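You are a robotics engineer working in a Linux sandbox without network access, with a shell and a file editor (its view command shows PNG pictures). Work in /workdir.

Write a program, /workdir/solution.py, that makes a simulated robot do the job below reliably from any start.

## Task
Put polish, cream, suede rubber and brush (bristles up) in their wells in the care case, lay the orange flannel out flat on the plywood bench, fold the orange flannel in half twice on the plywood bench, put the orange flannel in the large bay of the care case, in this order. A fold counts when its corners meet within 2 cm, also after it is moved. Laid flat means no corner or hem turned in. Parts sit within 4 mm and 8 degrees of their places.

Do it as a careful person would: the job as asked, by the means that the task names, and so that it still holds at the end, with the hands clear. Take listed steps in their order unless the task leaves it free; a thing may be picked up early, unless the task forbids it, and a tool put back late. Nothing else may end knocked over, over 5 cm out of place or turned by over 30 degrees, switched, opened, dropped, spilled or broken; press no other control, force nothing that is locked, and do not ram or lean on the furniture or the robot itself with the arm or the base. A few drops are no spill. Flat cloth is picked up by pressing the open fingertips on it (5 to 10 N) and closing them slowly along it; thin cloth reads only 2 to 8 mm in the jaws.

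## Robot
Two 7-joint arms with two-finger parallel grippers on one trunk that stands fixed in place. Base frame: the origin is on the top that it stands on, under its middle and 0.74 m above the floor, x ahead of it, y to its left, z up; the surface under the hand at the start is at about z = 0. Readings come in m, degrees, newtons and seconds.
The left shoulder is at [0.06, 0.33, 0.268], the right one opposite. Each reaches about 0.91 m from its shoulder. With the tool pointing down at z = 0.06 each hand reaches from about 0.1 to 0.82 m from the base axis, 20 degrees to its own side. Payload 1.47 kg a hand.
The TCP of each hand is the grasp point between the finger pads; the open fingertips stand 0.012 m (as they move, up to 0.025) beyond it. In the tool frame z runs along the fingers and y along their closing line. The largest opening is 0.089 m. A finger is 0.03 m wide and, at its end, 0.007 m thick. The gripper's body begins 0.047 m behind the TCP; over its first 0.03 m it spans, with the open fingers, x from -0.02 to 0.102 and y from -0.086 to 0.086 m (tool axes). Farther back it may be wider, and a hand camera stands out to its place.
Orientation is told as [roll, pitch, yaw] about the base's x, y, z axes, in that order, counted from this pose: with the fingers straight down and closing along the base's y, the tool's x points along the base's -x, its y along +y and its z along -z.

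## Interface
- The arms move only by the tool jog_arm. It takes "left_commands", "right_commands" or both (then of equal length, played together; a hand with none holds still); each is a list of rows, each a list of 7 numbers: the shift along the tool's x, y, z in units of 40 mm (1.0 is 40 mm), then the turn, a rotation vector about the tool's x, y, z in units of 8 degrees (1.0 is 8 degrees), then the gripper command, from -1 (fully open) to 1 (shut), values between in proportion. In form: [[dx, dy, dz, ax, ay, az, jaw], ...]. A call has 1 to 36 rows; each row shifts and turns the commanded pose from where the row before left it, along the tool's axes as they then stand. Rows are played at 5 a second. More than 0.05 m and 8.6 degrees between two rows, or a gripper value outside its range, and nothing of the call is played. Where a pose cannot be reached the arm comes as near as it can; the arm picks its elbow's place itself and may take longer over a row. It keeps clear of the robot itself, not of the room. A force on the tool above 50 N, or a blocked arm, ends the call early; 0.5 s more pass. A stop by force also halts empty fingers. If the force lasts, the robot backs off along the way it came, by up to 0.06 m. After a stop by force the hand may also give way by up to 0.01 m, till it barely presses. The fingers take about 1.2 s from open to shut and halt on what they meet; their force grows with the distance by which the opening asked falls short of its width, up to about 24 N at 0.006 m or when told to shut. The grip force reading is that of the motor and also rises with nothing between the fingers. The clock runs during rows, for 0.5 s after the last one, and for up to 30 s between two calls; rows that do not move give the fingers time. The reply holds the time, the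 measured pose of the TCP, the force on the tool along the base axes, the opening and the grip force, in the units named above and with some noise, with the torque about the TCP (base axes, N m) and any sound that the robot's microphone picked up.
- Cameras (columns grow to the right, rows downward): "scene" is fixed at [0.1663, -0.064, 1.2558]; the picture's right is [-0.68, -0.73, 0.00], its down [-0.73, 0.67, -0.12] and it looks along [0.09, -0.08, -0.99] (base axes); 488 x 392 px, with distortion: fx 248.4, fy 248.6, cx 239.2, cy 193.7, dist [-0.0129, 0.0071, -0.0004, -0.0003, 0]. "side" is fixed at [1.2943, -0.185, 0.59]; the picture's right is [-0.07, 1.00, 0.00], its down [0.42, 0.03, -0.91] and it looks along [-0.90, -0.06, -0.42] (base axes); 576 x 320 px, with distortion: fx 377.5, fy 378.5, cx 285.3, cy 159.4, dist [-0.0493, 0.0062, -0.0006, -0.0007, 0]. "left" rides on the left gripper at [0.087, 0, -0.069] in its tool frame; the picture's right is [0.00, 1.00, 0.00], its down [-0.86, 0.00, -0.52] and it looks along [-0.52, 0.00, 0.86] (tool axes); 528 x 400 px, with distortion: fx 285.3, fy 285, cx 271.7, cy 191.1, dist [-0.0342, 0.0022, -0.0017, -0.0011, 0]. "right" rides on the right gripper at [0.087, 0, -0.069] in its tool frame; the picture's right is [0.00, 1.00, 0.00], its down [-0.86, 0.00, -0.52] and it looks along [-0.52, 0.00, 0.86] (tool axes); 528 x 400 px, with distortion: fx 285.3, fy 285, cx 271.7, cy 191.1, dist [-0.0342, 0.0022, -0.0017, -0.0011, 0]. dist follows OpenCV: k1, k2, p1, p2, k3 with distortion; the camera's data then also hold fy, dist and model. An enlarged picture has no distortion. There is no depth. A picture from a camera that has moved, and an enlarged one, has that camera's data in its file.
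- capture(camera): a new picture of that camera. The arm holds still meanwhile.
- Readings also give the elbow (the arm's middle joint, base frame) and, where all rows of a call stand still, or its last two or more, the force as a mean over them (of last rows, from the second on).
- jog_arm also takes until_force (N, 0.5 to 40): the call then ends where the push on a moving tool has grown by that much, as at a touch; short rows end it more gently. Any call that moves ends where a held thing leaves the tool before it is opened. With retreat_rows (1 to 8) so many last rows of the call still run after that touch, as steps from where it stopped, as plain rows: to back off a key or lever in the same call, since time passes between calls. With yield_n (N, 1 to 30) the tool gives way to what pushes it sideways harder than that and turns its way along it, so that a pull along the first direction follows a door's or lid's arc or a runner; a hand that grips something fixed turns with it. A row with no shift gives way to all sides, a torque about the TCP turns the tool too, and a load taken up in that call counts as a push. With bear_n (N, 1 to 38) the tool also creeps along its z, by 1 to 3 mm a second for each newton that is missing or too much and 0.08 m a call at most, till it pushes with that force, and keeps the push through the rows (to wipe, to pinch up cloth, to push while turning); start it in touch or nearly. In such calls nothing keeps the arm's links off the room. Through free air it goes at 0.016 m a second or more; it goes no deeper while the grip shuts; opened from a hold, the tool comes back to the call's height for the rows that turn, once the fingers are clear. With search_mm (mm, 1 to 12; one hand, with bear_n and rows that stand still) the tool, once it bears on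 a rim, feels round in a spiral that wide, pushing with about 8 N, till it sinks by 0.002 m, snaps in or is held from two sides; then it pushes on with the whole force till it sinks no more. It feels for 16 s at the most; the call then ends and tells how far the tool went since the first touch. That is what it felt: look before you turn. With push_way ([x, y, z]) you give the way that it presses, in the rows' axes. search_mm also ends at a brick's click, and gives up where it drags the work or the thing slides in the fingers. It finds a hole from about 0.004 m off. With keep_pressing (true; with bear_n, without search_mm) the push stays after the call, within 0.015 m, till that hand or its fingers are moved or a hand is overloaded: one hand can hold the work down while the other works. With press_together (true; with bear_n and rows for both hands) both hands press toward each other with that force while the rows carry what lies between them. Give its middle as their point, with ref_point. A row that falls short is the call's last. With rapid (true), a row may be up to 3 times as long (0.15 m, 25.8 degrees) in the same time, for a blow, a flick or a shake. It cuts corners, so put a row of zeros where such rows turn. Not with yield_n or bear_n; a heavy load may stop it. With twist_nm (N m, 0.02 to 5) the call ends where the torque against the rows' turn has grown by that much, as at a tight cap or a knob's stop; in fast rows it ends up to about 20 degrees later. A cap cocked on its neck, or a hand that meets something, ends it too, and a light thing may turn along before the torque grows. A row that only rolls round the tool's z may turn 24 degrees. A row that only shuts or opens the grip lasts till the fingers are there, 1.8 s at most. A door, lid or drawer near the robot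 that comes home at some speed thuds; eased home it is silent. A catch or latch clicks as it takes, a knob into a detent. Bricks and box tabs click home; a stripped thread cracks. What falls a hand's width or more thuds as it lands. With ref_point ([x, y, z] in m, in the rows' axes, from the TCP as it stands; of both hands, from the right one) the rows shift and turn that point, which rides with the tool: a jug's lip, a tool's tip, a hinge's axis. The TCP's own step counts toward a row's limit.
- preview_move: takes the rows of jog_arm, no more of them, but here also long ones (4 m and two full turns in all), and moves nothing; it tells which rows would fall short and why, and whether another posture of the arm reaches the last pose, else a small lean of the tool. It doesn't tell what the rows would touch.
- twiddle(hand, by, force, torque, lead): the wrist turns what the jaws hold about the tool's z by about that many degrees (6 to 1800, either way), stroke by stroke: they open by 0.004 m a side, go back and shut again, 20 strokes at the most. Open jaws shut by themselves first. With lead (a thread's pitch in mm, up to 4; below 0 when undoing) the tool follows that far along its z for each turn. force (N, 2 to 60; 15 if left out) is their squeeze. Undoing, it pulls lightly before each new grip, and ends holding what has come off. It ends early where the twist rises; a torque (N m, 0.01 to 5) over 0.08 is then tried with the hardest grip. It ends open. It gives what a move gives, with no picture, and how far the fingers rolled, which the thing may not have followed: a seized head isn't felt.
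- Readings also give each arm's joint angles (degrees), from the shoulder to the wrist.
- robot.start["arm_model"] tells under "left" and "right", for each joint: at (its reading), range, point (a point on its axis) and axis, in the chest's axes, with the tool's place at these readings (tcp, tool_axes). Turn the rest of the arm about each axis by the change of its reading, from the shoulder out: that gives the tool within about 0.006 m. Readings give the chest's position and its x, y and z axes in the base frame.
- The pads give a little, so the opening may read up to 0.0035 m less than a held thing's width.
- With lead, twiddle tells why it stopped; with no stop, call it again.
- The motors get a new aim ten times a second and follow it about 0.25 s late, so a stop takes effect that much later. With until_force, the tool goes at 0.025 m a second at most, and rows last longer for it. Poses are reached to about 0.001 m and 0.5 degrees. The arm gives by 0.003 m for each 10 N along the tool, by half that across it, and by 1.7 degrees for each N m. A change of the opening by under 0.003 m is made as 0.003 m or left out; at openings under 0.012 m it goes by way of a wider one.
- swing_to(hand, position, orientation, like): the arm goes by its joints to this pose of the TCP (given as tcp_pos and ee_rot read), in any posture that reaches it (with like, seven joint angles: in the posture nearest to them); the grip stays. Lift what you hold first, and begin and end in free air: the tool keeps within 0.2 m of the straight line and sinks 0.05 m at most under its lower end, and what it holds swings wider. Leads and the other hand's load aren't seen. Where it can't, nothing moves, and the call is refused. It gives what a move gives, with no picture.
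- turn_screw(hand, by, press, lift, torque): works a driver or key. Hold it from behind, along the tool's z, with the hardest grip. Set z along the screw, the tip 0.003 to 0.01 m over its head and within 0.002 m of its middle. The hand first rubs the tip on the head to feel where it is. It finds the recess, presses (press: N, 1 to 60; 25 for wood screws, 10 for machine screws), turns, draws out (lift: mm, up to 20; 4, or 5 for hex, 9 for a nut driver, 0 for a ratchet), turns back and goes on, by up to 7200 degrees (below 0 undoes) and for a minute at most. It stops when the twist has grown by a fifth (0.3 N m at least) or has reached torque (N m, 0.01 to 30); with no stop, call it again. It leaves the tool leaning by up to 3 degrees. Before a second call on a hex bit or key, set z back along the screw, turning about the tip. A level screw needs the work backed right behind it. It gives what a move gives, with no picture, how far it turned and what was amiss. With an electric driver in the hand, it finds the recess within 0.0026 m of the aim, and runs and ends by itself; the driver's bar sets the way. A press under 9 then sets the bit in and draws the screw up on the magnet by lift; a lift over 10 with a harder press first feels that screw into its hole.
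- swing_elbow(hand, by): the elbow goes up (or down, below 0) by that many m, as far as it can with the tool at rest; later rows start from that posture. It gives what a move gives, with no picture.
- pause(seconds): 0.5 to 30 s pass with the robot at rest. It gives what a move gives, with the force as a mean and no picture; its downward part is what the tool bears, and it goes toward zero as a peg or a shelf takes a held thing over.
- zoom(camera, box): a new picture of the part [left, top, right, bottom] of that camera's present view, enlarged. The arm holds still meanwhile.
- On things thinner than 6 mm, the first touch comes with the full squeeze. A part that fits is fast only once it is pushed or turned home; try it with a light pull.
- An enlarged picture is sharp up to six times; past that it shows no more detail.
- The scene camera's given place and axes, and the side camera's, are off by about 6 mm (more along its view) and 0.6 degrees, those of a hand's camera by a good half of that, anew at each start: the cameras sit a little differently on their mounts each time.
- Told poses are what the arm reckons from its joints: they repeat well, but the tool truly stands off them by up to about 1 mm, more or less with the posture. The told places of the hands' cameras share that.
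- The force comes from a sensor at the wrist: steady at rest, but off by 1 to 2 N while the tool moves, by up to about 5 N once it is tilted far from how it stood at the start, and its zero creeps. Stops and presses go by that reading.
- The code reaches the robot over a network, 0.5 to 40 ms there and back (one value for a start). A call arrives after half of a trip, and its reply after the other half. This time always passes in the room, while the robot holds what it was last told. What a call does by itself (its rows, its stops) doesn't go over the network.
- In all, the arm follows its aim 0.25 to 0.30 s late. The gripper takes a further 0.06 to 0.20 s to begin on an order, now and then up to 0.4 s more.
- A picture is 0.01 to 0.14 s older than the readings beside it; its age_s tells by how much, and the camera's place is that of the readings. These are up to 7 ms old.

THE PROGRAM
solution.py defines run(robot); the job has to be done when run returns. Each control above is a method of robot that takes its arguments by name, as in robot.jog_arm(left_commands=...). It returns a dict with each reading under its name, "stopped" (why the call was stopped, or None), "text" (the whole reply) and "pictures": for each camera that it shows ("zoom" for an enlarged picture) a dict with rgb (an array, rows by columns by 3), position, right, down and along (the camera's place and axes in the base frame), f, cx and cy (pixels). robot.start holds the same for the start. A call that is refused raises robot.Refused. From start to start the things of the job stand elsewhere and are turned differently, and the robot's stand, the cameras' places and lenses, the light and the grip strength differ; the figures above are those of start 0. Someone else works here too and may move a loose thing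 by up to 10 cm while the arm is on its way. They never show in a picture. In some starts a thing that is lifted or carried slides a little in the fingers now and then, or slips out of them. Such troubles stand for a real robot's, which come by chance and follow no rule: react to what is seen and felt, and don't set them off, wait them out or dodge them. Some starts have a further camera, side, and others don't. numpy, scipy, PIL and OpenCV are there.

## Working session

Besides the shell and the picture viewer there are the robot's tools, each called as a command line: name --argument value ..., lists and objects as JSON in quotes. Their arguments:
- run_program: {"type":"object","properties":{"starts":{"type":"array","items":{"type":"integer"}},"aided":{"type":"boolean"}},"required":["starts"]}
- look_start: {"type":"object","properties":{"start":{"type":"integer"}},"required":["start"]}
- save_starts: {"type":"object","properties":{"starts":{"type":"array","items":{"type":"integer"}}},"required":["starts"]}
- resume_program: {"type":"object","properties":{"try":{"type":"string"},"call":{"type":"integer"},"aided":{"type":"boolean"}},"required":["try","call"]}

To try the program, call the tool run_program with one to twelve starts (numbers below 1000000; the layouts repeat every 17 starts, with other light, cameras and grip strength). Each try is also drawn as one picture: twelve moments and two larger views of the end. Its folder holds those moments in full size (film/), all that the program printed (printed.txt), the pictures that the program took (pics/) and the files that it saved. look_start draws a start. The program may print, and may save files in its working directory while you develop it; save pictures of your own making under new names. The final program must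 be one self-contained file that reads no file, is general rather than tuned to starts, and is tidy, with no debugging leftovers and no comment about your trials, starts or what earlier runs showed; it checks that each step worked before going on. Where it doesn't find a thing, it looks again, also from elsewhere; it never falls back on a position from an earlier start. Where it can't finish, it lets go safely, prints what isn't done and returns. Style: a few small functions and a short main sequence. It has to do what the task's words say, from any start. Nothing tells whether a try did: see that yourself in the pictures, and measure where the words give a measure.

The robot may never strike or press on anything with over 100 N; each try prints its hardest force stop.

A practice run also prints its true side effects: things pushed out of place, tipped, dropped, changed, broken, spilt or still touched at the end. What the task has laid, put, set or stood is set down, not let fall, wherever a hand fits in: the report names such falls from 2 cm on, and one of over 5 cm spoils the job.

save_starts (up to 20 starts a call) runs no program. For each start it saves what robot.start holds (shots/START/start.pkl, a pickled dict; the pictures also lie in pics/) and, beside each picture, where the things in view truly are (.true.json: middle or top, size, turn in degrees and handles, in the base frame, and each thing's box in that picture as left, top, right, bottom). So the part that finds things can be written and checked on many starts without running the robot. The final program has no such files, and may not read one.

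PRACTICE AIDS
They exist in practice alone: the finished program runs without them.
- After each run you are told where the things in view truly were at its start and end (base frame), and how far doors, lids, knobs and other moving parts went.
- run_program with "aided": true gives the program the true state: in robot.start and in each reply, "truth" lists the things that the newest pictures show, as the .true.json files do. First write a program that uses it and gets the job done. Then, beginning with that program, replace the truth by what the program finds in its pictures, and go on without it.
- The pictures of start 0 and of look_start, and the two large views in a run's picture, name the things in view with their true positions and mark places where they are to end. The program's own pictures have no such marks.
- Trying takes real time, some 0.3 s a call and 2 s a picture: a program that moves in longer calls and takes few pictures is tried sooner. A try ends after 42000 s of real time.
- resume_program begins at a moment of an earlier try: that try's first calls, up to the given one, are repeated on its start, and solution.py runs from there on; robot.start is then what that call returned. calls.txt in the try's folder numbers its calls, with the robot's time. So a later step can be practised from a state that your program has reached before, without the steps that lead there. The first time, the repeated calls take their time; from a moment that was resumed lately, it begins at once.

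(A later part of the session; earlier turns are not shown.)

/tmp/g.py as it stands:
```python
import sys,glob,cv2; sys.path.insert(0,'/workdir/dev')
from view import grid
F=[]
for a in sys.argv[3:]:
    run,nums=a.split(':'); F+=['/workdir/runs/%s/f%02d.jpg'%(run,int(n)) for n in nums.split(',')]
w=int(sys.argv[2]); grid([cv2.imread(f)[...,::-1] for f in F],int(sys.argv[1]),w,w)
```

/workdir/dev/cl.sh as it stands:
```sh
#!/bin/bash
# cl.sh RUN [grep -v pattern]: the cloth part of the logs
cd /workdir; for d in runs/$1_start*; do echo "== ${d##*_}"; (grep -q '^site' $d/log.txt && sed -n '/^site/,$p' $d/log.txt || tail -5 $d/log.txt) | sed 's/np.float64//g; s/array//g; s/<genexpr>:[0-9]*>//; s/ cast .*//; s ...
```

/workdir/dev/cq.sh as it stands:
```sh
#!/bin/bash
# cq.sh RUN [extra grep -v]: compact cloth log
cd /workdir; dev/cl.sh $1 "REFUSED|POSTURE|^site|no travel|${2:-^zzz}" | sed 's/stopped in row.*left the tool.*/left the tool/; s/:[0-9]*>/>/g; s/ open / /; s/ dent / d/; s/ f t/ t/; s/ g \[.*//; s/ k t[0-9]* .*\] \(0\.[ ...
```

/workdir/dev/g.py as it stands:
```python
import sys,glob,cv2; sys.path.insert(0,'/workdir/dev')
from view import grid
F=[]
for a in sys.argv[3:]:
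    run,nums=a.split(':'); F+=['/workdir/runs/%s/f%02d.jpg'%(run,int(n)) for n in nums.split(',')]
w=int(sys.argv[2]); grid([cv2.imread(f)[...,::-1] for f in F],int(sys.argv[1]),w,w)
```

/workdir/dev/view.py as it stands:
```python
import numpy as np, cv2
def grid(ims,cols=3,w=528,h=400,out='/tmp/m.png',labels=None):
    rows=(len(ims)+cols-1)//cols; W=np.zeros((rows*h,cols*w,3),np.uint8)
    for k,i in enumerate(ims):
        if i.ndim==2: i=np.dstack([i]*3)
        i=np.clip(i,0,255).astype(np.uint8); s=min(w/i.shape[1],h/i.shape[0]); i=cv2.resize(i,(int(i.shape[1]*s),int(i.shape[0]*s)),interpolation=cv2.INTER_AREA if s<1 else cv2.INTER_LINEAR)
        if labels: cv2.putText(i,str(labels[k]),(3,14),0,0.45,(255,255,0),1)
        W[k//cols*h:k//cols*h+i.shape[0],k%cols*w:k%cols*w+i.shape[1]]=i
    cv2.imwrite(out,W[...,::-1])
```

run_program --starts '[0,1,4,5,6,7,8,10,11,12,13,15]' --aided true

```text
start 0: the program ran to its end; ended at 377 s after 200 calls; force stops 0; side effects: none; picture: runs/060_start0/film.png
truly, at the start (base frame, m): red polish tin middle [0.272, -0.315, 0.025], turned 90.0 degrees; blue cream jar middle [0.285, 0.074, 0.02], turned -176.0 degrees; shoe brush middle [0.247, -0.17, 0.028], turned 169.0 degrees; grey suede rubber middle [0.292, -0.058, 0.024], turned -130.0 degrees; orange flannel middle [0.347, 0.228, 0.019], its own corners [[0.432, 0.246, 0.001], [0.34, 0.307, 0.001], [0.243, 0.209, 0.011], [0.421, 0.149, 0.005]], 28% lying open; plywood bench top [0.202, -0.21, 0.0], turned 90.0 degrees; large bay of the care case top [0.442, -0.233, 0.017], turned 90.0 degrees; wooden care case middle [0.442, -0.16, 0.027], turned 90.0 degrees; care kit board middle [0.387, -0.16, 0.006], turned 90.0 degrees
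truly, at the end (base frame, m): red polish tin middle [0.272, -0.315, 0.025], turned 90.0 degrees; blue cream jar middle [0.213, 0.061, 0.02], turned 12.0 degrees; shoe brush middle [0.247, -0.17, 0.028], turned 169.0 degrees; grey suede rubber middle [0.292, -0.058, 0.024], turned -130.0 degrees; orange flannel middle [0.442, 0.196, 0.001], its own corners [[0.305, 0.35, 0.001], [0.598, 0.333, 0.008], [0.583, 0.042, 0.001], [0.289, 0.058, 0.001]], 100% lying open; plywood bench top [0.202, -0.21, 0.0], turned 90.0 degrees; large bay of the care case top [0.442, -0.233, 0.017], turned 90.0 degrees; near waist margin middle [0.22, 0.726, 0.186], turned to 75.9 degrees (shut 0.0, open 80.0); far heel margin middle [0.158, 0.673, 0.186], turned to 74.5 degrees (shut 0.0, open 80.0); near ball margin middle [0.226, 0.779, 0.187], turned to 77.9 degrees (shut 0.0, open 80.0); far ball margin middle [0.15, 0.779, 0.186], turned to 76.6 degrees (shut 0.0, open 80.0)
truly, parts that move: near waist margin turns from 0 (shut) to 80 (open) degrees: 75.9 at the start, 75.9 to 75.9 on the way, 75.9 at the end; far heel margin turns from 0 (shut) to 80 (open) degrees: 74.5 at the start, 74.5 to 74.5 on the way, 74.5 at the end; near ball margin turns from 0 (shut) to 80 (open) degrees: 77.9 at the start, 77.9 to 77.9 on the way, 77.9 at the end; far waist margin turns from 0 (shut) to 80 (open) degrees: 74.1 at the start, 74.1 to 74.1 on the way, 74.1 at the end; far ball margin turns from 0 (shut) to 80 (open) degrees: 76.6 at the start, 76.6 to 76.6 on the way, 76.6 at the end
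Not finished: flat

start 1: the program ran to its end; ended at 584 s after 296 calls; force stops 0; side effects: none; picture: runs/060_start1/film.png
truly, at the start (base frame, m): red polish tin middle [0.222, -0.365, 0.025], turned 90.0 degrees; blue cream jar middle [0.134, -0.107, 0.021], turned 119.0 degrees; shoe brush middle [0.153, -0.213, 0.026], turned 161.0 degrees; grey suede rubber middle [0.153, 0.005, 0.012], turned 36.0 degrees; orange flannel middle [0.257, 0.154, 0.018], its own corners [[0.348, 0.184, 0.013], [0.241, 0.222, 0.001], [0.165, 0.089, 0.001], [0.339, 0.09, 0.002]], 26% lying open; plywood bench top [0.152, -0.26, 0.0], turned 90.0 degrees; large bay of the care case top [0.392, -0.282, 0.017], turned 90.0 degrees; wooden care case middle [0.392, -0.21, 0.027], turned 90.0 degrees; care kit board middle [0.337, -0.21, 0.006], turned 90.0 degrees
truly, at the end (base frame, m): red polish tin middle [0.222, -0.365, 0.025], turned 90.0 degrees; blue cream jar middle [0.134, -0.107, 0.021], turned 119.0 degrees; shoe brush middle [0.153, -0.213, 0.026], turned 161.0 degrees; grey suede rubber middle [0.153, 0.005, 0.012], turned 36.0 degrees; orange flannel middle [0.394, 0.15, 0.001], its own corners [[0.54, 0.297, 0.001], [0.256, 0.289, 0.01], [0.246, 0.004, 0.001], [0.541, 0.004, 0.003]], 99% lying open; plywood bench top [0.152, -0.26, 0.0], turned 90.0 degrees; large bay of the care case top [0.392, -0.282, 0.017], turned 90.0 degrees; near heel margin middle [0.166, 0.623, 0.186], turned to 77.1 degrees (shut 0.0, open 80.0); near waist margin middle [0.17, 0.676, 0.186], turned to 75.9 degrees (shut 0.0, open 80.0); far heel margin middle [0.108, 0.623, 0.186], turned to 74.5 degrees (shut 0.0, open 80.0); near ball margin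 middle [0.176, 0.729, 0.187], turned to 77.9 degrees (shut 0.0, open 80.0); far waist margin middle [0.104, 0.676, 0.186], turned to 74.1 degrees (shut 0.0, open 80.0); far ball margin middle [0.1, 0.729, 0.186], turned to 76.6 degrees (shut 0.0, open 80.0)
truly, parts that move: near heel margin turns from 0 (shut) to 80 (open) degrees: 77.1 at the start, 77.1 to 77.1 on the way, 77.1 at the end; near waist margin turns from 0 (shut) to 80 (open) degrees: 75.9 at the start, 75.9 to 75.9 on the way, 75.9 at the end; far heel margin turns from 0 (shut) to 80 (open) degrees: 74.5 at the start, 74.5 to 74.5 on the way, 74.5 at the end; near ball margin turns from 0 (shut) to 80 (open) degrees: 77.9 at the start, 77.9 to 77.9 on the way, 77.9 at the end; far waist margin turns from 0 (shut) to 80 (open) degrees: 74.1 at the start, 74.1 to 74.1 on the way, 74.1 at the end; far ball margin turns from 0 (shut) to 80 (open) degrees: 76.6 at the start, 76.6 to 76.6 on the way, 76.6 at the end
Not finished: practice limit

start 4: the program ran to its end; ended at 596 s after 296 calls; force stops 0; side effects: none; picture: runs/060_start4/film.png
truly, at the start (base frame, m): red polish tin middle [0.222, -0.315, 0.025], turned 90.0 degrees; blue cream jar middle [0.148, 0.053, 0.021], turned -117.0 degrees; shoe brush middle [0.222, -0.195, 0.028], turned 90.0 degrees; grey suede rubber middle [0.155, -0.044, 0.021], turned 163.0 degrees; orange flannel middle [0.32, 0.152, 0.016], its own corners [[0.392, 0.196, 0.001], [0.285, 0.228, 0.002], [0.223, 0.127, 0.023], [0.443, 0.113, 0.003]], 33% lying open; plywood bench top [0.152, -0.21, 0.0], turned 90.0 degrees; large bay of the care case top [0.392, -0.232, 0.017], turned 90.0 degrees; wooden care case middle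 [0.392, -0.16, 0.027], turned 90.0 degrees; care kit board middle [0.337, -0.16, 0.006], turned 90.0 degrees
truly, at the end (base frame, m): red polish tin middle [0.242, -0.343, 0.025], turned 94.0 degrees; blue cream jar middle [0.148, 0.053, 0.021], turned -117.0 degrees; shoe brush middle [0.234, -0.224, 0.028], turned 94.0 degrees; grey suede rubber middle [0.151, -0.068, 0.02], turned 130.0 degrees; orange flannel middle [0.251, 0.227, 0.009], its own corners [[0.238, 0.293, 0.015], [0.319, 0.225, 0.001], [0.261, 0.028, 0.007], [0.264, 0.252, 0.002]], 30% lying open; plywood bench top [0.152, -0.21, 0.0], turned 90.0 degrees; large bay of the care case top [0.406, -0.249, 0.017], turned 94.0 degrees; near heel margin middle [0.166, 0.673, 0.186], turned to 77.1 degrees (shut 0.0, open 80.0); near waist margin middle [0.17, 0.726, 0.186], turned to 75.9 degrees (shut 0.0, open 80.0); far heel margin middle [0.108, 0.673, 0.186], turned to 74.5 degrees (shut 0.0, open 80.0); near ball margin middle [0.176, 0.779, 0.187], turned to 77.9 degrees (shut 0.0, open 80.0); far waist margin middle [0.104, 0.726, 0.186], turned to 74.1 degrees (shut 0.0, open 80.0); far ball margin middle [0.1, 0.779, 0.186], turned to 76.6 degrees (shut 0.0, open 80.0)
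truly, parts that move: near heel margin turns from 0 (shut) to 80 (open) degrees: 77.1 at the start, 77.1 to 77.1 on the way, 77.1 at the end; near waist margin turns from 0 (shut) to 80 (open) degrees: 75.9 at the start, 75.9 to 75.9 on the way, 75.9 at the end; far heel margin turns from 0 (shut) to 80 (open) degrees: 74.5 at the start, 74.5 to 74.5 on the way, 74.5 at the end; near ball margin turns from 0 (shut) to 80 (open) degrees: 77.9 at the start, 77.9 to 77.9 on the way, 77.9 at the end; far waist margin turns from 0 (shut) to 80 (open) degrees: 74.1 at the start, 74.1 to 74.1 on the way, 74.1 at the end; far ball margin turns from 0 (shut) to 80 (open) degrees: 76.6 at the start, 76.6 to 76.6 on the way, 76.6 at the end
Not finished: practice limit

start 5: the program ran to its end; ended at 581 s after 304 calls; force stops 0; side effects: none; picture: runs/060_start5/film.png
truly, at the start (base frame, m): red polish tin middle [0.222, -0.315, 0.025], turned 90.0 degrees; blue cream jar middle [0.188, -0.003, 0.033], turned -89.0 degrees; shoe brush middle [0.222, -0.195, 0.028], turned 90.0 degrees; grey suede rubber middle [0.152, -0.08, 0.02], turned -146.0 degrees; orange flannel middle [0.249, 0.14, 0.021], its own corners [[0.339, 0.163, 0.001], [0.253, 0.209, 0.002], [0.144, 0.153, 0.001], [0.285, 0.056, 0.004]], 27% lying open; plywood bench top [0.152, -0.21, 0.0], turned 90.0 degrees; large bay of the care case top [0.392, -0.232, 0.017], turned 90.0 degrees; wooden care case middle [0.392, -0.16, 0.027], turned 90.0 degrees; care kit board middle [0.337, -0.16, 0.006], turned 90.0 degrees
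truly, at the end (base frame, m): red polish tin middle [0.222, -0.317, 0.025], turned 90.0 degrees; blue cream jar middle [0.186, -0.005, 0.033], turned -89.0 degrees; shoe brush middle [0.221, -0.197, 0.028], turned 90.0 degrees; grey suede rubber middle [0.152, -0.082, 0.02], turned -149.0 degrees; orange flannel middle [0.29, 0.2, 0.011], its own corners [[0.414, 0.318, 0.001], [0.397, 0.122, 0.007], [0.26, 0.061, 0.013], [0.241, 0.317, 0.004]], 49% lying open; plywood bench top [0.152, -0.21, 0.0], turned 90.0 degrees; large bay of the care case top [0.391, -0.234, 0.017], turned 90.0 degrees; near heel margin middle [0.166, 0.673, 0.186], turned to 77.1 degrees (shut 0.0, open 80.0); near waist margin middle [0.17, 0.726, 0.186], turned to 75.9 degrees (shut 0.0, open 80.0); far heel margin middle [0.108, 0.673, 0.186], turned to 74.5 degrees (shut 0.0, open 80.0); near ball margin middle [0.176, 0.779, 0.187], turned to 77.9 degrees (shut 0.0, open 80.0); far waist margin middle [0.104, 0.726, 0.186], turned to 74.1 degrees (shut 0.0, open 80.0); far ball margin middle [0.1, 0.779, 0.186], turned to 76.6 degrees (shut 0.0, open 80.0)
truly, parts that move: near heel margin turns from 0 (shut) to 80 (open) degrees: 77.1 at the start, 77.1 to 77.1 on the way, 77.1 at the end; near waist margin turns from 0 (shut) to 80 (open) degrees: 75.9 at the start, 75.9 to 75.9 on the way, 75.9 at the end; far heel margin turns from 0 (shut) to 80 (open) degrees: 74.5 at the start, 74.5 to 74.5 on the way, 74.5 at the end; near ball margin turns from 0 (shut) to 80 (open) degrees: 77.9 at the start, 77.9 to 77.9 on the way, 77.9 at the end; far waist margin turns from 0 (shut) to 80 (open) degrees: 74.1 at the start, 74.1 to 74.1 on the way, 74.1 at the end; far ball margin turns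 from 0 (shut) to 80 (open) degrees: 76.6 at the start, 76.6 to 76.6 on the way, 76.6 at the end
Not finished: practice limit

start 6: the program ran to its end; ended at 246 s after 128 calls; force stops 0; side effects: none; picture: runs/060_start6/film.png
truly, at the start (base frame, m): red polish tin middle [0.222, -0.315, 0.025], turned 90.0 degrees; blue cream jar middle [0.138, 0.018, 0.021], turned 156.0 degrees; shoe brush middle [0.222, -0.195, 0.028], turned 90.0 degrees; grey suede rubber middle [0.138, -0.055, 0.016], turned -90.0 degrees; orange flannel middle [0.274, 0.186, 0.016], its own corners [[0.365, 0.192, 0.001], [0.273, 0.252, 0.002], [0.18, 0.205, 0.01], [0.352, 0.089, 0.003]], 30% lying open; plywood bench top [0.152, -0.21, 0.0], turned 90.0 degrees; large bay of the care case top [0.392, -0.232, 0.017], turned 90.0 degrees; wooden care case middle [0.392, -0.16, 0.027], turned 90.0 degrees; care kit board middle [0.337, -0.16, 0.006], turned 90.0 degrees
truly, at the end (base frame, m): red polish tin middle [0.222, -0.315, 0.025], turned 90.0 degrees; blue cream jar middle [0.138, 0.018, 0.021], turned 156.0 degrees; shoe brush middle [0.222, -0.195, 0.028], turned 90.0 degrees; grey suede rubber middle [0.138, -0.055, 0.016], turned -90.0 degrees; orange flannel middle [0.402, 0.19, 0.001], its own corners [[0.559, 0.33, 0.002], [0.266, 0.346, 0.001], [0.248, 0.052, 0.001], [0.541, 0.037, 0.003]], 100% lying open; plywood bench top [0.152, -0.21, 0.0], turned 90.0 degrees; large bay of the care case top [0.392, -0.232, 0.017], turned 90.0 degrees
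Not finished: flat

start 7: the program ran to its end; ended at 469 s after 248 calls; force stops 0; side effects: none; picture: runs/060_start7/film.png
truly, at the start (base frame, m): red polish tin middle [0.272, -0.365, 0.025], turned 90.0 degrees; blue cream jar middle [0.171, -0.126, 0.02], turned -86.0 degrees; shoe brush middle [0.272, -0.245, 0.028], turned 90.0 degrees; grey suede rubber middle [0.237, 0.026, 0.012], turned 2.0 degrees; orange flannel middle [0.413, 0.148, 0.016], its own corners [[0.505, 0.155, 0.012], [0.412, 0.21, 0.001], [0.284, 0.132, 0.005], [0.447, 0.062, 0.001]], 31% lying open; plywood bench top [0.202, -0.26, 0.0], turned 90.0 degrees; large bay of the care case top [0.442, -0.282, 0.017], turned 90.0 degrees; wooden care case middle [0.442, -0.21, 0.027], turned 90.0 degrees; care kit board middle [0.387, -0.21, 0.006], turned 90.0 degrees
truly, at the end (base frame, m): red polish tin middle [0.272, -0.365, 0.025], turned 90.0 degrees; blue cream jar middle [0.171, -0.126, 0.02], turned -86.0 degrees; shoe brush middle [0.272, -0.245, 0.028], turned 90.0 degrees; grey suede rubber middle [0.218, 0.026, 0.012], turned 10.0 degrees; orange flannel middle [0.443, 0.15, 0.002], its own corners [[0.29, 0.292, 0.002], [0.584, 0.3, 0.005], [0.596, 0.011, 0.001], [0.307, -0.001, 0.001]], 100% lying open; plywood bench top [0.202, -0.26, 0.0], turned 90.0 degrees; large bay of the care case top [0.442, -0.282, 0.017], turned 90.0 degrees
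Not finished: flat

start 8: the program ran to its end; ended at 258 s after 136 calls; force stops 0; side effects: none; picture: runs/060_start8/film.png
truly, at the start (base frame, m): red polish tin middle [0.222, -0.315, 0.025], turned 90.0 degrees; blue cream jar middle [0.194, -0.041, 0.033], turned 144.0 degrees; shoe brush middle [0.222, -0.195, 0.028], turned 90.0 degrees; grey suede rubber middle [0.158, -0.124, 0.021], turned -170.0 degrees; orange flannel middle [0.305, 0.166, 0.017], its own corners [[0.391, 0.169, 0.007], [0.304, 0.236, 0.002], [0.202, 0.164, 0.006], [0.347, 0.075, 0.005]], 29% lying open; plywood bench top [0.152, -0.21, 0.0], turned 90.0 degrees; large bay of the care case top [0.392, -0.232, 0.017], turned 90.0 degrees; wooden care case middle [0.392, -0.16, 0.027], turned 90.0 degrees; care kit board middle [0.337, -0.16, 0.006], turned 90.0 degrees
truly, at the end (base frame, m): red polish tin middle [0.222, -0.315, 0.025], turned 90.0 degrees; blue cream jar middle [0.194, -0.041, 0.033], turned 144.0 degrees; shoe brush middle [0.222, -0.195, 0.028], turned 90.0 degrees; grey suede rubber middle [0.158, -0.124, 0.021], turned -170.0 degrees; orange flannel middle [0.415, 0.177, 0.002], its own corners [[0.572, 0.313, -0.005], [0.28, 0.328, 0.002], [0.262, 0.04, 0.004], [0.551, 0.026, 0.007]], 98% lying open; plywood bench top [0.152, -0.21, 0.0], turned 90.0 degrees; large bay of the care case top [0.392, -0.232, 0.017], turned 90.0 degrees; near heel margin middle [0.166, 0.673, 0.186], turned to 77.1 degrees (shut 0.0, open 80.0); near waist margin middle [0.17, 0.726, 0.186], turned to 75.9 degrees (shut 0.0, open 80.0); far heel margin middle [0.108, 0.673, 0.186], turned to 74.5 degrees (shut 0.0, open 80.0)
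truly, parts that move: near heel margin turns from 0 (shut) to 80 (open) degrees: 77.1 at the start, 77.1 to 77.1 on the way, 77.1 at the end; near waist margin turns from 0 (shut) to 80 (open) degrees: 75.9 at the start, 75.9 to 75.9 on the way, 75.9 at the end; far heel margin turns from 0 (shut) to 80 (open) degrees: 74.5 at the start, 74.5 to 74.5 on the way, 74.5 at the end
Not finished: flat

start 10: the program ran to its end; ended at 260 s after 141 calls; force stops 0; side effects: none; picture: runs/060_start10/film.png
truly, at the start (base frame, m): red polish tin middle [0.222, -0.315, 0.025], turned 90.0 degrees; blue cream jar middle [0.209, 0.079, 0.02], turned -178.0 degrees; shoe brush middle [0.222, -0.195, 0.028], turned 90.0 degrees; grey suede rubber middle [0.153, -0.123, 0.02], turned -165.0 degrees; orange flannel middle [0.304, 0.206, 0.018], its own corners [[0.373, 0.253, 0.001], [0.268, 0.269, 0.002], [0.21, 0.138, 0.001], [0.411, 0.174, 0.004]], 32% lying open; large bay of the care case top [0.392, -0.233, 0.017], turned 90.0 degrees; wooden care case middle [0.392, -0.16, 0.027], turned 90.0 degrees; care kit board middle [0.337, -0.16, 0.006], turned 90.0 degrees
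truly, at the end (base frame, m): red polish tin middle [0.222, -0.315, 0.025], turned 90.0 degrees; blue cream jar middle [0.169, 0.069, 0.02], turned -168.0 degrees; shoe brush middle [0.222, -0.195, 0.028], turned 90.0 degrees; grey suede rubber middle [0.153, -0.123, 0.02], turned -165.0 degrees; orange flannel middle [0.398, 0.19, 0.001], its own corners [[0.557, 0.324, 0.001], [0.265, 0.344, 0.004], [0.24, 0.053, 0.001], [0.532, 0.033, 0.002]], 100% lying open; plywood bench top [0.152, -0.21, 0.0], turned 90.0 degrees; large bay of the care case top [0.392, -0.233, 0.017], turned 90.0 degrees; near waist margin middle [0.17, 0.726, 0.186], turned to 75.9 degrees (shut 0.0, open 80.0)
truly, parts that move: near waist margin turns from 0 (shut) to 80 (open) degrees: 75.9 at the start, 75.9 to 75.9 on the way, 75.9 at the end
Not finished: flat

start 11: the program ran to its end; ended at 621 s after 301 calls; force stops 0; side effects: none; picture: runs/060_start11/film.png
truly, at the start (base frame, m): red polish tin middle [0.222, -0.315, 0.025], turned 90.0 degrees; blue cream jar middle [0.13, -0.108, 0.021], turned -84.0 degrees; shoe brush middle [0.222, -0.195, 0.028], turned 90.0 degrees; grey suede rubber middle [0.125, -0.019, 0.012], turned 5.0 degrees; orange flannel middle [0.381, 0.199, 0.017], its own corners [[0.472, 0.214, 0.001], [0.364, 0.272, 0.002], [0.271, 0.184, 0.001], [0.473, 0.125, 0.003]], 32% lying open; plywood bench top [0.152, -0.21, 0.0], turned 90.0 degrees; large bay of the care case top [0.392, -0.232, 0.017], turned 90.0 degrees; wooden care case middle [0.392, -0.16, 0.027], turned 90.0 degrees; care kit board middle [0.337, -0.16, 0.006], turned 90.0 degrees
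truly, at the end (base frame, m): red polish tin middle [0.222, -0.315, 0.025], turned 90.0 degrees; blue cream jar middle [0.13, -0.108, 0.021], turned -84.0 degrees; shoe brush middle [0.222, -0.195, 0.028], turned 90.0 degrees; grey suede rubber middle [0.125, -0.019, 0.012], turned 5.0 degrees; orange flannel middle [0.23, 0.183, 0.011], its own corners [[0.197, 0.135, 0.003], [0.239, 0.279, 0.002], [0.28, 0.325, 0.001], [0.29, 0.104, 0.001]], 29% lying open; plywood bench top [0.152, -0.21, 0.0], turned 90.0 degrees; large bay of the care case top [0.392, -0.232, 0.017], turned 90.0 degrees
Not finished: practice limit

start 12: the program ran to its end; ended at 524 s after 261 calls; force stops 0; side effects: none; picture: runs/060_start12/film.png
truly, at the start (base frame, m): red polish tin middle [0.222, -0.315, 0.025], turned 90.0 degrees; blue cream jar middle [0.147, -0.031, 0.026], turned 64.0 degrees; shoe brush middle [0.199, -0.164, 0.028], turned 166.0 degrees; grey suede rubber middle [0.141, 0.04, 0.012], turned 168.0 degrees; orange flannel middle [0.282, 0.147, 0.019], its own corners [[0.37, 0.157, 0.001], [0.267, 0.213, 0.002], [0.181, 0.149, 0.003], [0.359, 0.062, 0.004]], 29% lying open; plywood bench top [0.152, -0.21, 0.0], turned 90.0 degrees; large bay of the care case top [0.392, -0.232, 0.017], turned 90.0 degrees; wooden care case middle [0.392, -0.16, 0.027], turned 90.0 degrees; care kit board middle [0.337, -0.16, 0.006], turned 90.0 degrees
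truly, at the end (base frame, m): red polish tin middle [0.222, -0.315, 0.025], turned 90.0 degrees; blue cream jar middle [0.147, -0.031, 0.026], turned 64.0 degrees; shoe brush middle [0.199, -0.164, 0.028], turned 166.0 degrees; grey suede rubber middle [0.141, 0.04, 0.012], turned 168.0 degrees; orange flannel middle [0.403, 0.185, 0.002], its own corners [[0.566, 0.313, -0.006], [0.524, 0.028, 0.001], [0.243, 0.055, 0.009], [0.285, 0.343, 0.015]], 99% lying open; plywood bench top [0.152, -0.21, 0.0], turned 90.0 degrees; large bay of the care case top [0.392, -0.232, 0.017], turned 90.0 degrees; near heel margin middle [0.166, 0.673, 0.186], turned to 77.1 degrees (shut 0.0, open 80.0); near waist margin middle [0.17, 0.726, 0.186], turned to 75.9 degrees (shut 0.0, open 80.0); far heel margin middle [0.108, 0.673, 0.186], turned to 74.5 degrees (shut 0.0, open 80.0); near ball margin middle [0.176, 0.779, 0.187], turned to 77.9 degrees (shut 0.0, open 80.0); far waist margin middle [0.104, 0.726, 0.186], turned to 74.1 degrees (shut 0.0, open 80.0); far ball margin middle [0.1, 0.779, 0.186], turned to 76.6 degrees (shut 0.0, open 80.0)
truly, parts that move: near heel margin turns from 0 (shut) to 80 (open) degrees: 77.1 at the start, 77.1 to 77.1 on the way, 77.1 at the end; near waist margin turns from 0 (shut) to 80 (open) degrees: 75.9 at the start, 75.9 to 75.9 on the way, 75.9 at the end; far heel margin turns from 0 (shut) to 80 (open) degrees: 74.5 at the start, 74.5 to 74.5 on the way, 74.5 at the end; near ball margin turns from 0 (shut) to 80 (open) degrees: 77.9 at the start, 77.9 to 77.9 on the way, 77.9 at the end; far waist margin turns from 0 (shut) to 80 (open) degrees: 74.1 at the start, 74.1 to 74.1 on the way, 74.1 at the end; far ball margin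 turns from 0 (shut) to 80 (open) degrees: 76.6 at the start, 76.6 to 76.6 on the way, 76.6 at the end
Not finished: flat

start 13: the program ran to its end; ended at 577 s after 308 calls; force stops 0; side effects: none; picture: runs/060_start13/film.png
truly, at the start (base frame, m): red polish tin middle [0.222, -0.315, 0.025], turned 90.0 degrees; blue cream jar middle [0.169, 0.05, 0.021], turned 166.0 degrees; shoe brush middle [0.152, -0.149, 0.026], turned 6.0 degrees; grey suede rubber middle [0.183, -0.081, 0.024], turned -15.0 degrees; orange flannel middle [0.259, 0.144, 0.019], its own corners [[0.339, 0.167, 0.001], [0.255, 0.222, 0.002], [0.184, 0.15, 0.048], [0.342, 0.073, 0.005]], 24% lying open; plywood bench top [0.152, -0.21, 0.0], turned 90.0 degrees; large bay of the care case top [0.392, -0.232, 0.017], turned 90.0 degrees; wooden care case middle [0.392, -0.16, 0.027], turned 90.0 degrees; care kit board middle [0.337, -0.16, 0.006], turned 90.0 degrees
truly, at the end (base frame, m): red polish tin middle [0.222, -0.315, 0.025], turned 90.0 degrees; blue cream jar middle [0.162, 0.049, 0.021], turned 168.0 degrees; shoe brush middle [0.152, -0.149, 0.026], turned 6.0 degrees; grey suede rubber middle [0.183, -0.081, 0.024], turned -15.0 degrees; orange flannel middle [0.282, 0.196, 0.008], its own corners [[0.311, 0.348, 0.005], [0.238, 0.315, 0.022], [0.234, 0.025, 0.013], [0.37, 0.102, 0.001]], 58% lying open; plywood bench top [0.152, -0.21, 0.0], turned 90.0 degrees; large bay of the care case top [0.392, -0.232, 0.017], turned 90.0 degrees; near heel margin middle [0.166, 0.673, 0.186], turned to 77.1 degrees (shut 0.0, open 80.0); near waist margin middle [0.17, 0.726, 0.186], turned to 75.9 degrees (shut 0.0, open 80.0); far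 heel margin middle [0.108, 0.673, 0.186], turned to 74.5 degrees (shut 0.0, open 80.0); near ball margin middle [0.176, 0.779, 0.187], turned to 77.9 degrees (shut 0.0, open 80.0); far waist margin middle [0.104, 0.726, 0.186], turned to 74.1 degrees (shut 0.0, open 80.0); far ball margin middle [0.1, 0.779, 0.186], turned to 76.6 degrees (shut 0.0, open 80.0)
truly, parts that move: near heel margin turns from 0 (shut) to 80 (open) degrees: 77.1 at the start, 77.1 to 77.1 on the way, 77.1 at the end; near waist margin turns from 0 (shut) to 80 (open) degrees: 75.9 at the start, 75.9 to 75.9 on the way, 75.9 at the end; far heel margin turns from 0 (shut) to 80 (open) degrees: 74.5 at the start, 74.5 to 74.5 on the way, 74.5 at the end; near ball margin turns from 0 (shut) to 80 (open) degrees: 77.9 at the start, 77.9 to 77.9 on the way, 77.9 at the end; far waist margin turns from 0 (shut) to 80 (open) degrees: 74.1 at the start, 74.1 to 74.1 on the way, 74.1 at the end; far ball margin turns from 0 (shut) to 80 (open) degrees: 76.6 at the start, 76.6 to 76.6 on the way, 76.6 at the end
Not finished: practice limit

start 15: the program ran to its end; ended at 576 s after 317 calls; force stops 0; side effects: none; picture: runs/060_start15/film.png
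truly, at the start (base frame, m): red polish tin middle [0.222, -0.315, 0.025], turned 90.0 degrees; blue cream jar middle [0.176, 0.072, 0.021], turned 153.0 degrees; shoe brush middle [0.222, -0.195, 0.028], turned 90.0 degrees; grey suede rubber middle [0.158, -0.056, 0.021], turned -136.0 degrees; orange flannel middle [0.287, 0.219, 0.02], its own corners [[0.368, 0.234, 0.005], [0.283, 0.296, 0.002], [0.268, 0.214, 0.044], [0.347, 0.147, 0.004]], 22% lying open; plywood bench top [0.152, -0.21, 0.0], turned 90.0 degrees; large bay of the care case top [0.392, -0.232, 0.017], turned 90.0 degrees; wooden care case middle [0.392, -0.16, 0.027], turned 90.0 degrees; care kit board middle [0.337, -0.16, 0.006], turned 90.0 degrees
truly, at the end (base frame, m): red polish tin middle [0.222, -0.315, 0.025], turned 90.0 degrees; blue cream jar middle [0.166, 0.072, 0.021], turned 151.0 degrees; shoe brush middle [0.222, -0.195, 0.028], turned 90.0 degrees; grey suede rubber middle [0.158, -0.056, 0.021], turned -136.0 degrees; orange flannel middle [0.248, 0.193, 0.01], its own corners [[0.243, 0.376, 0.001], [0.286, 0.152, 0.001], [0.292, 0.04, 0.003], [0.225, 0.246, 0.002]], 34% lying open; plywood bench top [0.152, -0.21, 0.0], turned 90.0 degrees; large bay of the care case top [0.392, -0.232, 0.017], turned 90.0 degrees
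Not finished: practice limit
```

```bash
cd /workdir; dev/cq.sh 060
```

```text
== start0 
#0 t41 [207,175] d63 r27 0.28 F17-d0 l=5.3 r=1.6 [2.7,2.4] sp 139>163 
#1 t101 [231,207] d56 r24 0.39 b0-c15 l=1.4 r=2.0 [2.0,3.6] sp 176>242 
#2 t170 [277,195] d80 r25 0.48 no:F3-a0 no:a0-F3 F3-F4 l=2.1 r=2.9 [3.2,2.7] 
#3 t237 [308,174] d25 r19 0.53 a0-d0 l=1.4 r=1.5 [2.4,2.4] sp 251>269 
#4 t291 [306,233] d12 r21 0.78 b0-c4 l=1.4 r=1.7 [2.4,2.4] sp 252>252 EDGE 
#5 t342 [297,235] d12 r11 0.82 
#6 t374 [297,297] d5 r5 [0] 1.00 END t377 1.00 
== start1 
#0 t36 [227,158] d62 r25 0.26 F4-d1 l=4.5 r=1.2 [2.0,2.0] sp 127>163 
#1 t102 [243,240] d69 r15 0.56 b1-c0 l=0.8 r=1.4 [2.0,2.3] 
#2 t177 [300,238] d11 r22 0.79 a0-d1 l=1.1 r=1.4 [2.3,2.9] EDGE 
#3 t221 [297,239] d12 r7 0.82 
#4 t250 [301,300] d13 r5 1.00 SHORT t 278.0 right a1-d1 l=1.0 r=1.1 [2.3,2.9] EDGE 
#5 t301 [298,239] d12 r7 0.83 
#6 t330 [300,299] d13 r5 0.99 a2-d1 l=1.0 r=1.2 [2.3,2.3] EDGE 
#7 t383 [297,236] d17 r11 0.79 
#8 t412 [300,299] d13 r5 1.00 a1-d1 l=1.1 r=1.2 [2.3,2.3] EDGE 
#9 t470 [298,239] d12 r7 0.83 
#10 t499 [301,299] d13 r5 0.98 SHORT t 528.8 right a1-d1 l=1.2 r=1.3 [2.9,2.3] EDGE 
#11 t552 [298,239] d12 r7 0.83 
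#12 t580 [301,300] d13 r6 0.99 END t584 0.99 
== start10 
#0 t36 [225,179] d78 r26 0.32 F10-d2 l=3.5 r=0.8 [2.4,2.4] sp 142>172 
#1 t103 [229,201] d47 r25 0.42 b0-c3 l=1.2 r=1.0 [2.8,3.2] 
#2 t175 [302,225] d15 r16 0.74 a1-d0 l=1.2 r=1.2 [2.4,2.4] EDGE 
#3 t227 [297,237] d9 r9 0.82 
#4 t256 [299,297] d8 r5 [0] 1.00 END t260 1.00 
== start11 
#0 t35 [206,180] d56 r29 0.32 F8-d1 l=6.9 r=1.2 [2.9,2.3] sp 131>155 
#1 t99 [225,214] d46 r25 0.43 no:F2-F3 b2-F2 l2=2.4 r=3.5 [3.2,2.9] sp 164>218 
#2 t164 [233,219] d75 r22 0.45 empty34 [2.3,0.0] empty45 [0.0] c0-F0 l=1.3 r=3.3 [2.3,3.5] sp 184>202 SHORT t 240.5 right 
#3 t250 [228,194] d30 r23 0.44 F0-F6 l2=2.5 r1=7.7 [3.5,2.9] sp 180>198 
#4 t303 [209,207] d96 r25 0.33 no:F15-F6 no:F15-F7 SHORT t 327.6 right b1-F23 l1=2.1 r1=1.8 [2.0,4.1] sp 147>171 
#5 t361 [235,189] d25 r22 0.46 no:F1-F4 no:F4-F1 F4-F14 l2=2.6 r1=3.7 [3.2,5.2] sp 178>196 
#6 t422 [238,180] d66 r27 0.38 empty34 [1.2,4.1] F0-F13 l=1.7 r=3.9 [2.3,3.5] sp 183>201 SHORT t 480.1 right 
#7 t490 [246,159] d32 r24 0.39 no:F2-F1 b3-F8 l=1.7 r=7.9 [2.9,3.2] sp 174>180 
#8 t555 [269,159] d44 r24 0.38 F2-d8 l=1.6 r=2.7 [2.9,3.2] sp 197>209 
#9 t617 [266,122] d38 r21 0.29 END t621 0.29 
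== start12 
#0 t37 [199,176] d48 r27 0.29 F12-d1 l=4.0 r=1.3 [2.4,2.9] sp 143>161 
#1 t107 [219,206] d43 r24 0.40 F1-c7 l=2.1 r1=1.2 [2.4,6.7] sp 162>168 
#2 t164 [222,216] d55 r24 0.43 no:F10-c12 F5-F4 l=1.8 r=1.9 [2.4,3.6] sp 179>197 
#3 t223 [294,187] d55 r23 0.50 d0-c1 l=1.1 r=12.8 [2.9,3.1] 
#4 t281 [303,235] d54 r17 0.71 a1-F17 l=1.2 r=1.7 [2.4,1.9] sp 230>236 
#5 t334 [313,214] d27 r22 0.67 xF5-F7 l2=3.0 r=2.3 d1-F2 l=1.3 r=1.7 [2.9,2.9] EDGE 
#6 t401 [296,192] d25 r8 0.65 
#7 t433 [299,296] d23 r8 0.99 a0-b6 l2=1.0 r=1.3 [1.9,2.9] sp 245>245 EDGE 
#8 t489 [296,208] d11 r5 0.73 
#9 t520 [299,298] d15 r12 [0] 0.99 END t524 0.99 
== start13 
#0 t38 [199,167] d86 r26 0.24 empty34 [6.4,0.0] F13-d0 l=2.3 r=2.1 [2.4,2.4] sp 143>191 
#1 t112 [274,185] d56 r24 0.46 F5-F1 l2=3.3 r=2.4 [2.9,3.5] sp 197>227 
#2 t174 [309,158] d28 r24 0.50 F3-F2 l=1.2 r=1.6 [2.4,2.9] 
#3 t228 [310,175] d20 r20 0.59 a1-d0 l=0.8 r=1.3 [2.9,2.0] 
#4 t280 [314,215] d23 r14 0.69 no:F1-F2 xF0-c8 l=1.1 r=11.8 no:F1-F2 no:F0-F1 empty34 [2.4,0.0] STOP t 323.5 left the tool xF0-c8 l=0.9 r=11.6 [2.4,0.0] MISHAP t325 flatten>spread>spread>hang_up>pinch>pinch>go:1097 [0.0024,0.0] 
#5 t341 [318,213] d51 r16 0.64 xF1-F2 l2=2.5 r=2.2 F1-F2 l2=2.6 r=2.2 [2.4,2.9] 
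#6 t406 [354,194] d72 r21 0.55 F4-F8 l2=2.0 r=2.3 [2.4,6.8] sp 258>282 
#7 t464 [310,227] d116 r29 0.51 b0-F3 l=1.0 r=1.1 [2.0,2.9] sp 180>186 
#8 t520 [267,225] d50 r24 0.54 no:F5-F1 F1-F14 l2=2.8 r=1.2 [3.3,6.8] 
#9 t573 [333,204] d66 r26 0.58 END t577 0.58 
== start15 
#0 t38 [191,162] d74 r23 0.22 no:F14-F7 F10-d18 l=3.7 r=3.4 [3.2,2.0] sp 151>331 
#1 t132 [342,136] d91 r26 0.34 d8-c8 l=2.4 r=1.3 [3.2,2.9] sp 233>251 
#2 t190 [328,162] d104 r18 0.33 no:a7-F10 no:a7-F6 no:F6-a7 no:F10-a7 no:F6-c18 a7-c18 l=2.1 r=1.8 [2.3,2.9] sp 272>332 
#3 t256 [365,127] d84 r19 0.32 a24-c16 l2=2.1 r=13.7 [3.2,2.0] sp 308>326 
#4 t314 [371,115] d71 r19 0.27 d18-c18 l=3.3 r=2.2 [2.3,2.3] sp 171>213 
#5 t376 [286,125] d65 r23 0.33 no:F2-F6 a13-c6 l1=2.1 r=2.5 [2.3,3.2] sp 235>319 
#6 t450 [372,123] d72 r21 0.34 no:a6-F7 F10-c11 l=2.5 r=13.1 [3.6,2.3] sp 178>202 
#7 t508 [312,142] d43 r24 0.43 no:F1-F2 no:a2-F1 no:F1-a2 no:F1-c6 a2-c6 l=1.3 r=2.6 [2.9,2.3] sp 273>333 
#8 t573 [350,116] d48 r18 0.34 END t576 0.34 
== start4 
#0 t36 [194,187] d57 r24 0.33 empty34 [4.0,1.6] F7-d1 l=6.5 r=1.3 [3.2,1.6] sp 139>175 STOP t 83.8 left the tool MISHAP t84 flatten>spread>spread>go:1097 [0.0032,0.0] 
#1 t105 [218,122] d53 r22 0.20 F6-c8 l1=5.0 r=1.8 [4.4,2.0] sp 167>227 
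#2 t168 [280,112] d56 r23 0.23 no:F5-F5 no:F11-c5 no:F5-c5 no:F15-F5 F14-F5 l2=5.0 r=2.9 [4.4,2.9] sp 179>179 
#3 t220 [263,100] d42 r24 0.23 no:F16-F3 F8-c6 l2=6.0 r=1.7 [2.3,2.9] sp 188>272 
#4 t288 [317,147] d102 r24 0.33 F29-c9 l2=4.1 r=1.6 [3.6,2.3] sp 242>278 
#5 t349 [307,150] d106 r21 0.33 F12-F12 l2=1.9 r=2.1 [3.6,2.9] sp 262>310 
#6 t416 [339,138] d89 r24 0.33 no:F6-c3 no:F6-F11 TRAIL empty34 [0.0] empty45 [0.0] empty56 [0.0] xl=12.3 empty34 [1.2] empty45 [0.0] r=0.5 [2.0] MISHAP t515 flatten>trail>trail>go:1097 [0.0676,0.0] 
#7 t534 [328,143] d76 r25 0.35 F3-c2 l2=4.0 r=1.2 [4.4,2.9] sp 274>286 
#8 t593 [338,137] d96 r17 0.30 END t596 0.30 
== start5 
#0 t37 [203,177] d72 r27 0.27 F4-c1 l=5.4 r=1.4 [5.1,2.9] sp 167>311 
#1 t129 [375,130] d73 r23 0.33 F9-c3 l1=3.5 r=1.8 [2.6,2.9] 
#2 t189 [335,133] d77 r25 0.32 F10-c21 l2=3.0 r=1.4 [3.5,2.9] sp 273>285 
#3 t251 [343,143] d100 r25 0.33 F18-F11 l2=4.0 r=2.1 [3.8,2.6] sp 276>324 
#4 t315 [363,158] d108 r21 0.40 no:F17-F9 a5-F11 l2=3.0 r=1.5 [3.2,1.6] STOP t 343.0 left the tool MISHAP t343 flatten>spread>spread>hang_up>go:1097 [0.0032,0.0003] 
#5 t367 [184,142] d46 r18 0.22 empty34 [11.5,0.6] empty45 [1.6] STOP t 406.1 left the tool xa4-c12 l=3.9 r=2.0 [11.2,0.3] MISHAP t406 flatten>spread>spread>hang_up>pinch>pinch>go:1097 [0.0112,0.0003] 
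#6 t423 [195,136] d50 r22 0.22 empty34 [6.4,1.3] empty45 [1.3] a5-c8 l=2.8 r=2.0 [4.8,10.2] sp 149>293 
#7 t516 [333,167] d103 r24 0.36 d0-c18 l=1.5 r=2.3 [2.6,2.9] sp 180>222 
#8 t577 [272,210] d66 r25 0.49 END t581 0.49 
== start6 
#0 t38 [198,178] d43 r26 0.30 F8-d0 l=5.5 r=1.4 [2.9,2.4] sp 144>174 
#1 t102 [291,220] d74 r19 0.65 b1-c0 l=1.5 r=1.2 [2.4,2.4] 
#2 t164 [299,235] d12 r21 0.78 a0-d1 l=1.6 r=1.4 [2.9,2.4] EDGE 
#3 t213 [298,235] d15 r10 0.81 
#4 t242 [299,299] d7 r7 [0] 1.00 END t246 1.00 
== start7 
#0 t36 [241,178] d92 r28 0.31 F7-F2 l=4.8 r=2.0 [6.8,2.3] sp 157>187 
#1 t99 [248,138] d37 r23 0.33 F6-F0 l=3.4 r=1.5 [5.9,2.9] sp 205>289 
#2 t166 [318,99] d59 r22 0.24 b31-c2 l=3.7 r=1.0 [4.0,3.2] sp 225>237 
#3 t222 [302,157] d50 r24 0.44 no:a0-F4 F4-F2 l1=2.0 r=3.1 [3.6,2.3] sp 237>279 
#4 t283 [314,99] d43 r25 0.28 F9-F3 l=2.7 r=3.4 [10.1,4.3] sp 272>290 
#5 t333 [315,161] d19 r23 0.52 a0-d1 l=1.1 r=1.2 [2.9,2.3] 
#6 t388 [303,232] d13 r22 0.76 b2-c2 l=1.3 r=1.3 [2.3,2.3] EDGE 
#7 t438 [299,235] d10 r15 0.80 
#8 t466 [299,299] d10 r11 [0] 1.00 END t469 1.00 
== start8 
#0 t35 [234,159] d73 r27 0.29 empty34 [3.2,0.0] F4-F10 l=4.7 r=2.6 [3.2,4.0] sp 145>175 
#1 t101 [279,210] d47 r25 0.52 b0-c5 l=1.1 r=1.3 [2.0,2.7] 
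#2 t166 [293,237] d32 r22 0.75 a2-d2 l=1.2 r=1.1 [2.5,2.7] sp 238>250 EDGE 
#3 t226 [294,223] d35 r9 0.72 
#4 t254 [300,292] d9 r12 [0] 0.98 END t258 0.98 
```

```bash
cd /workdir; python dev/g.py 7 270 060_start11:1,2,3,4,5,6,7 060_start13:1,2,3,4,5,6,7 060_start15:1,2,3,4,5,6,7 060_start5:1,2,3,4,7,8 060_start1:4
```

```text
(no output)
```

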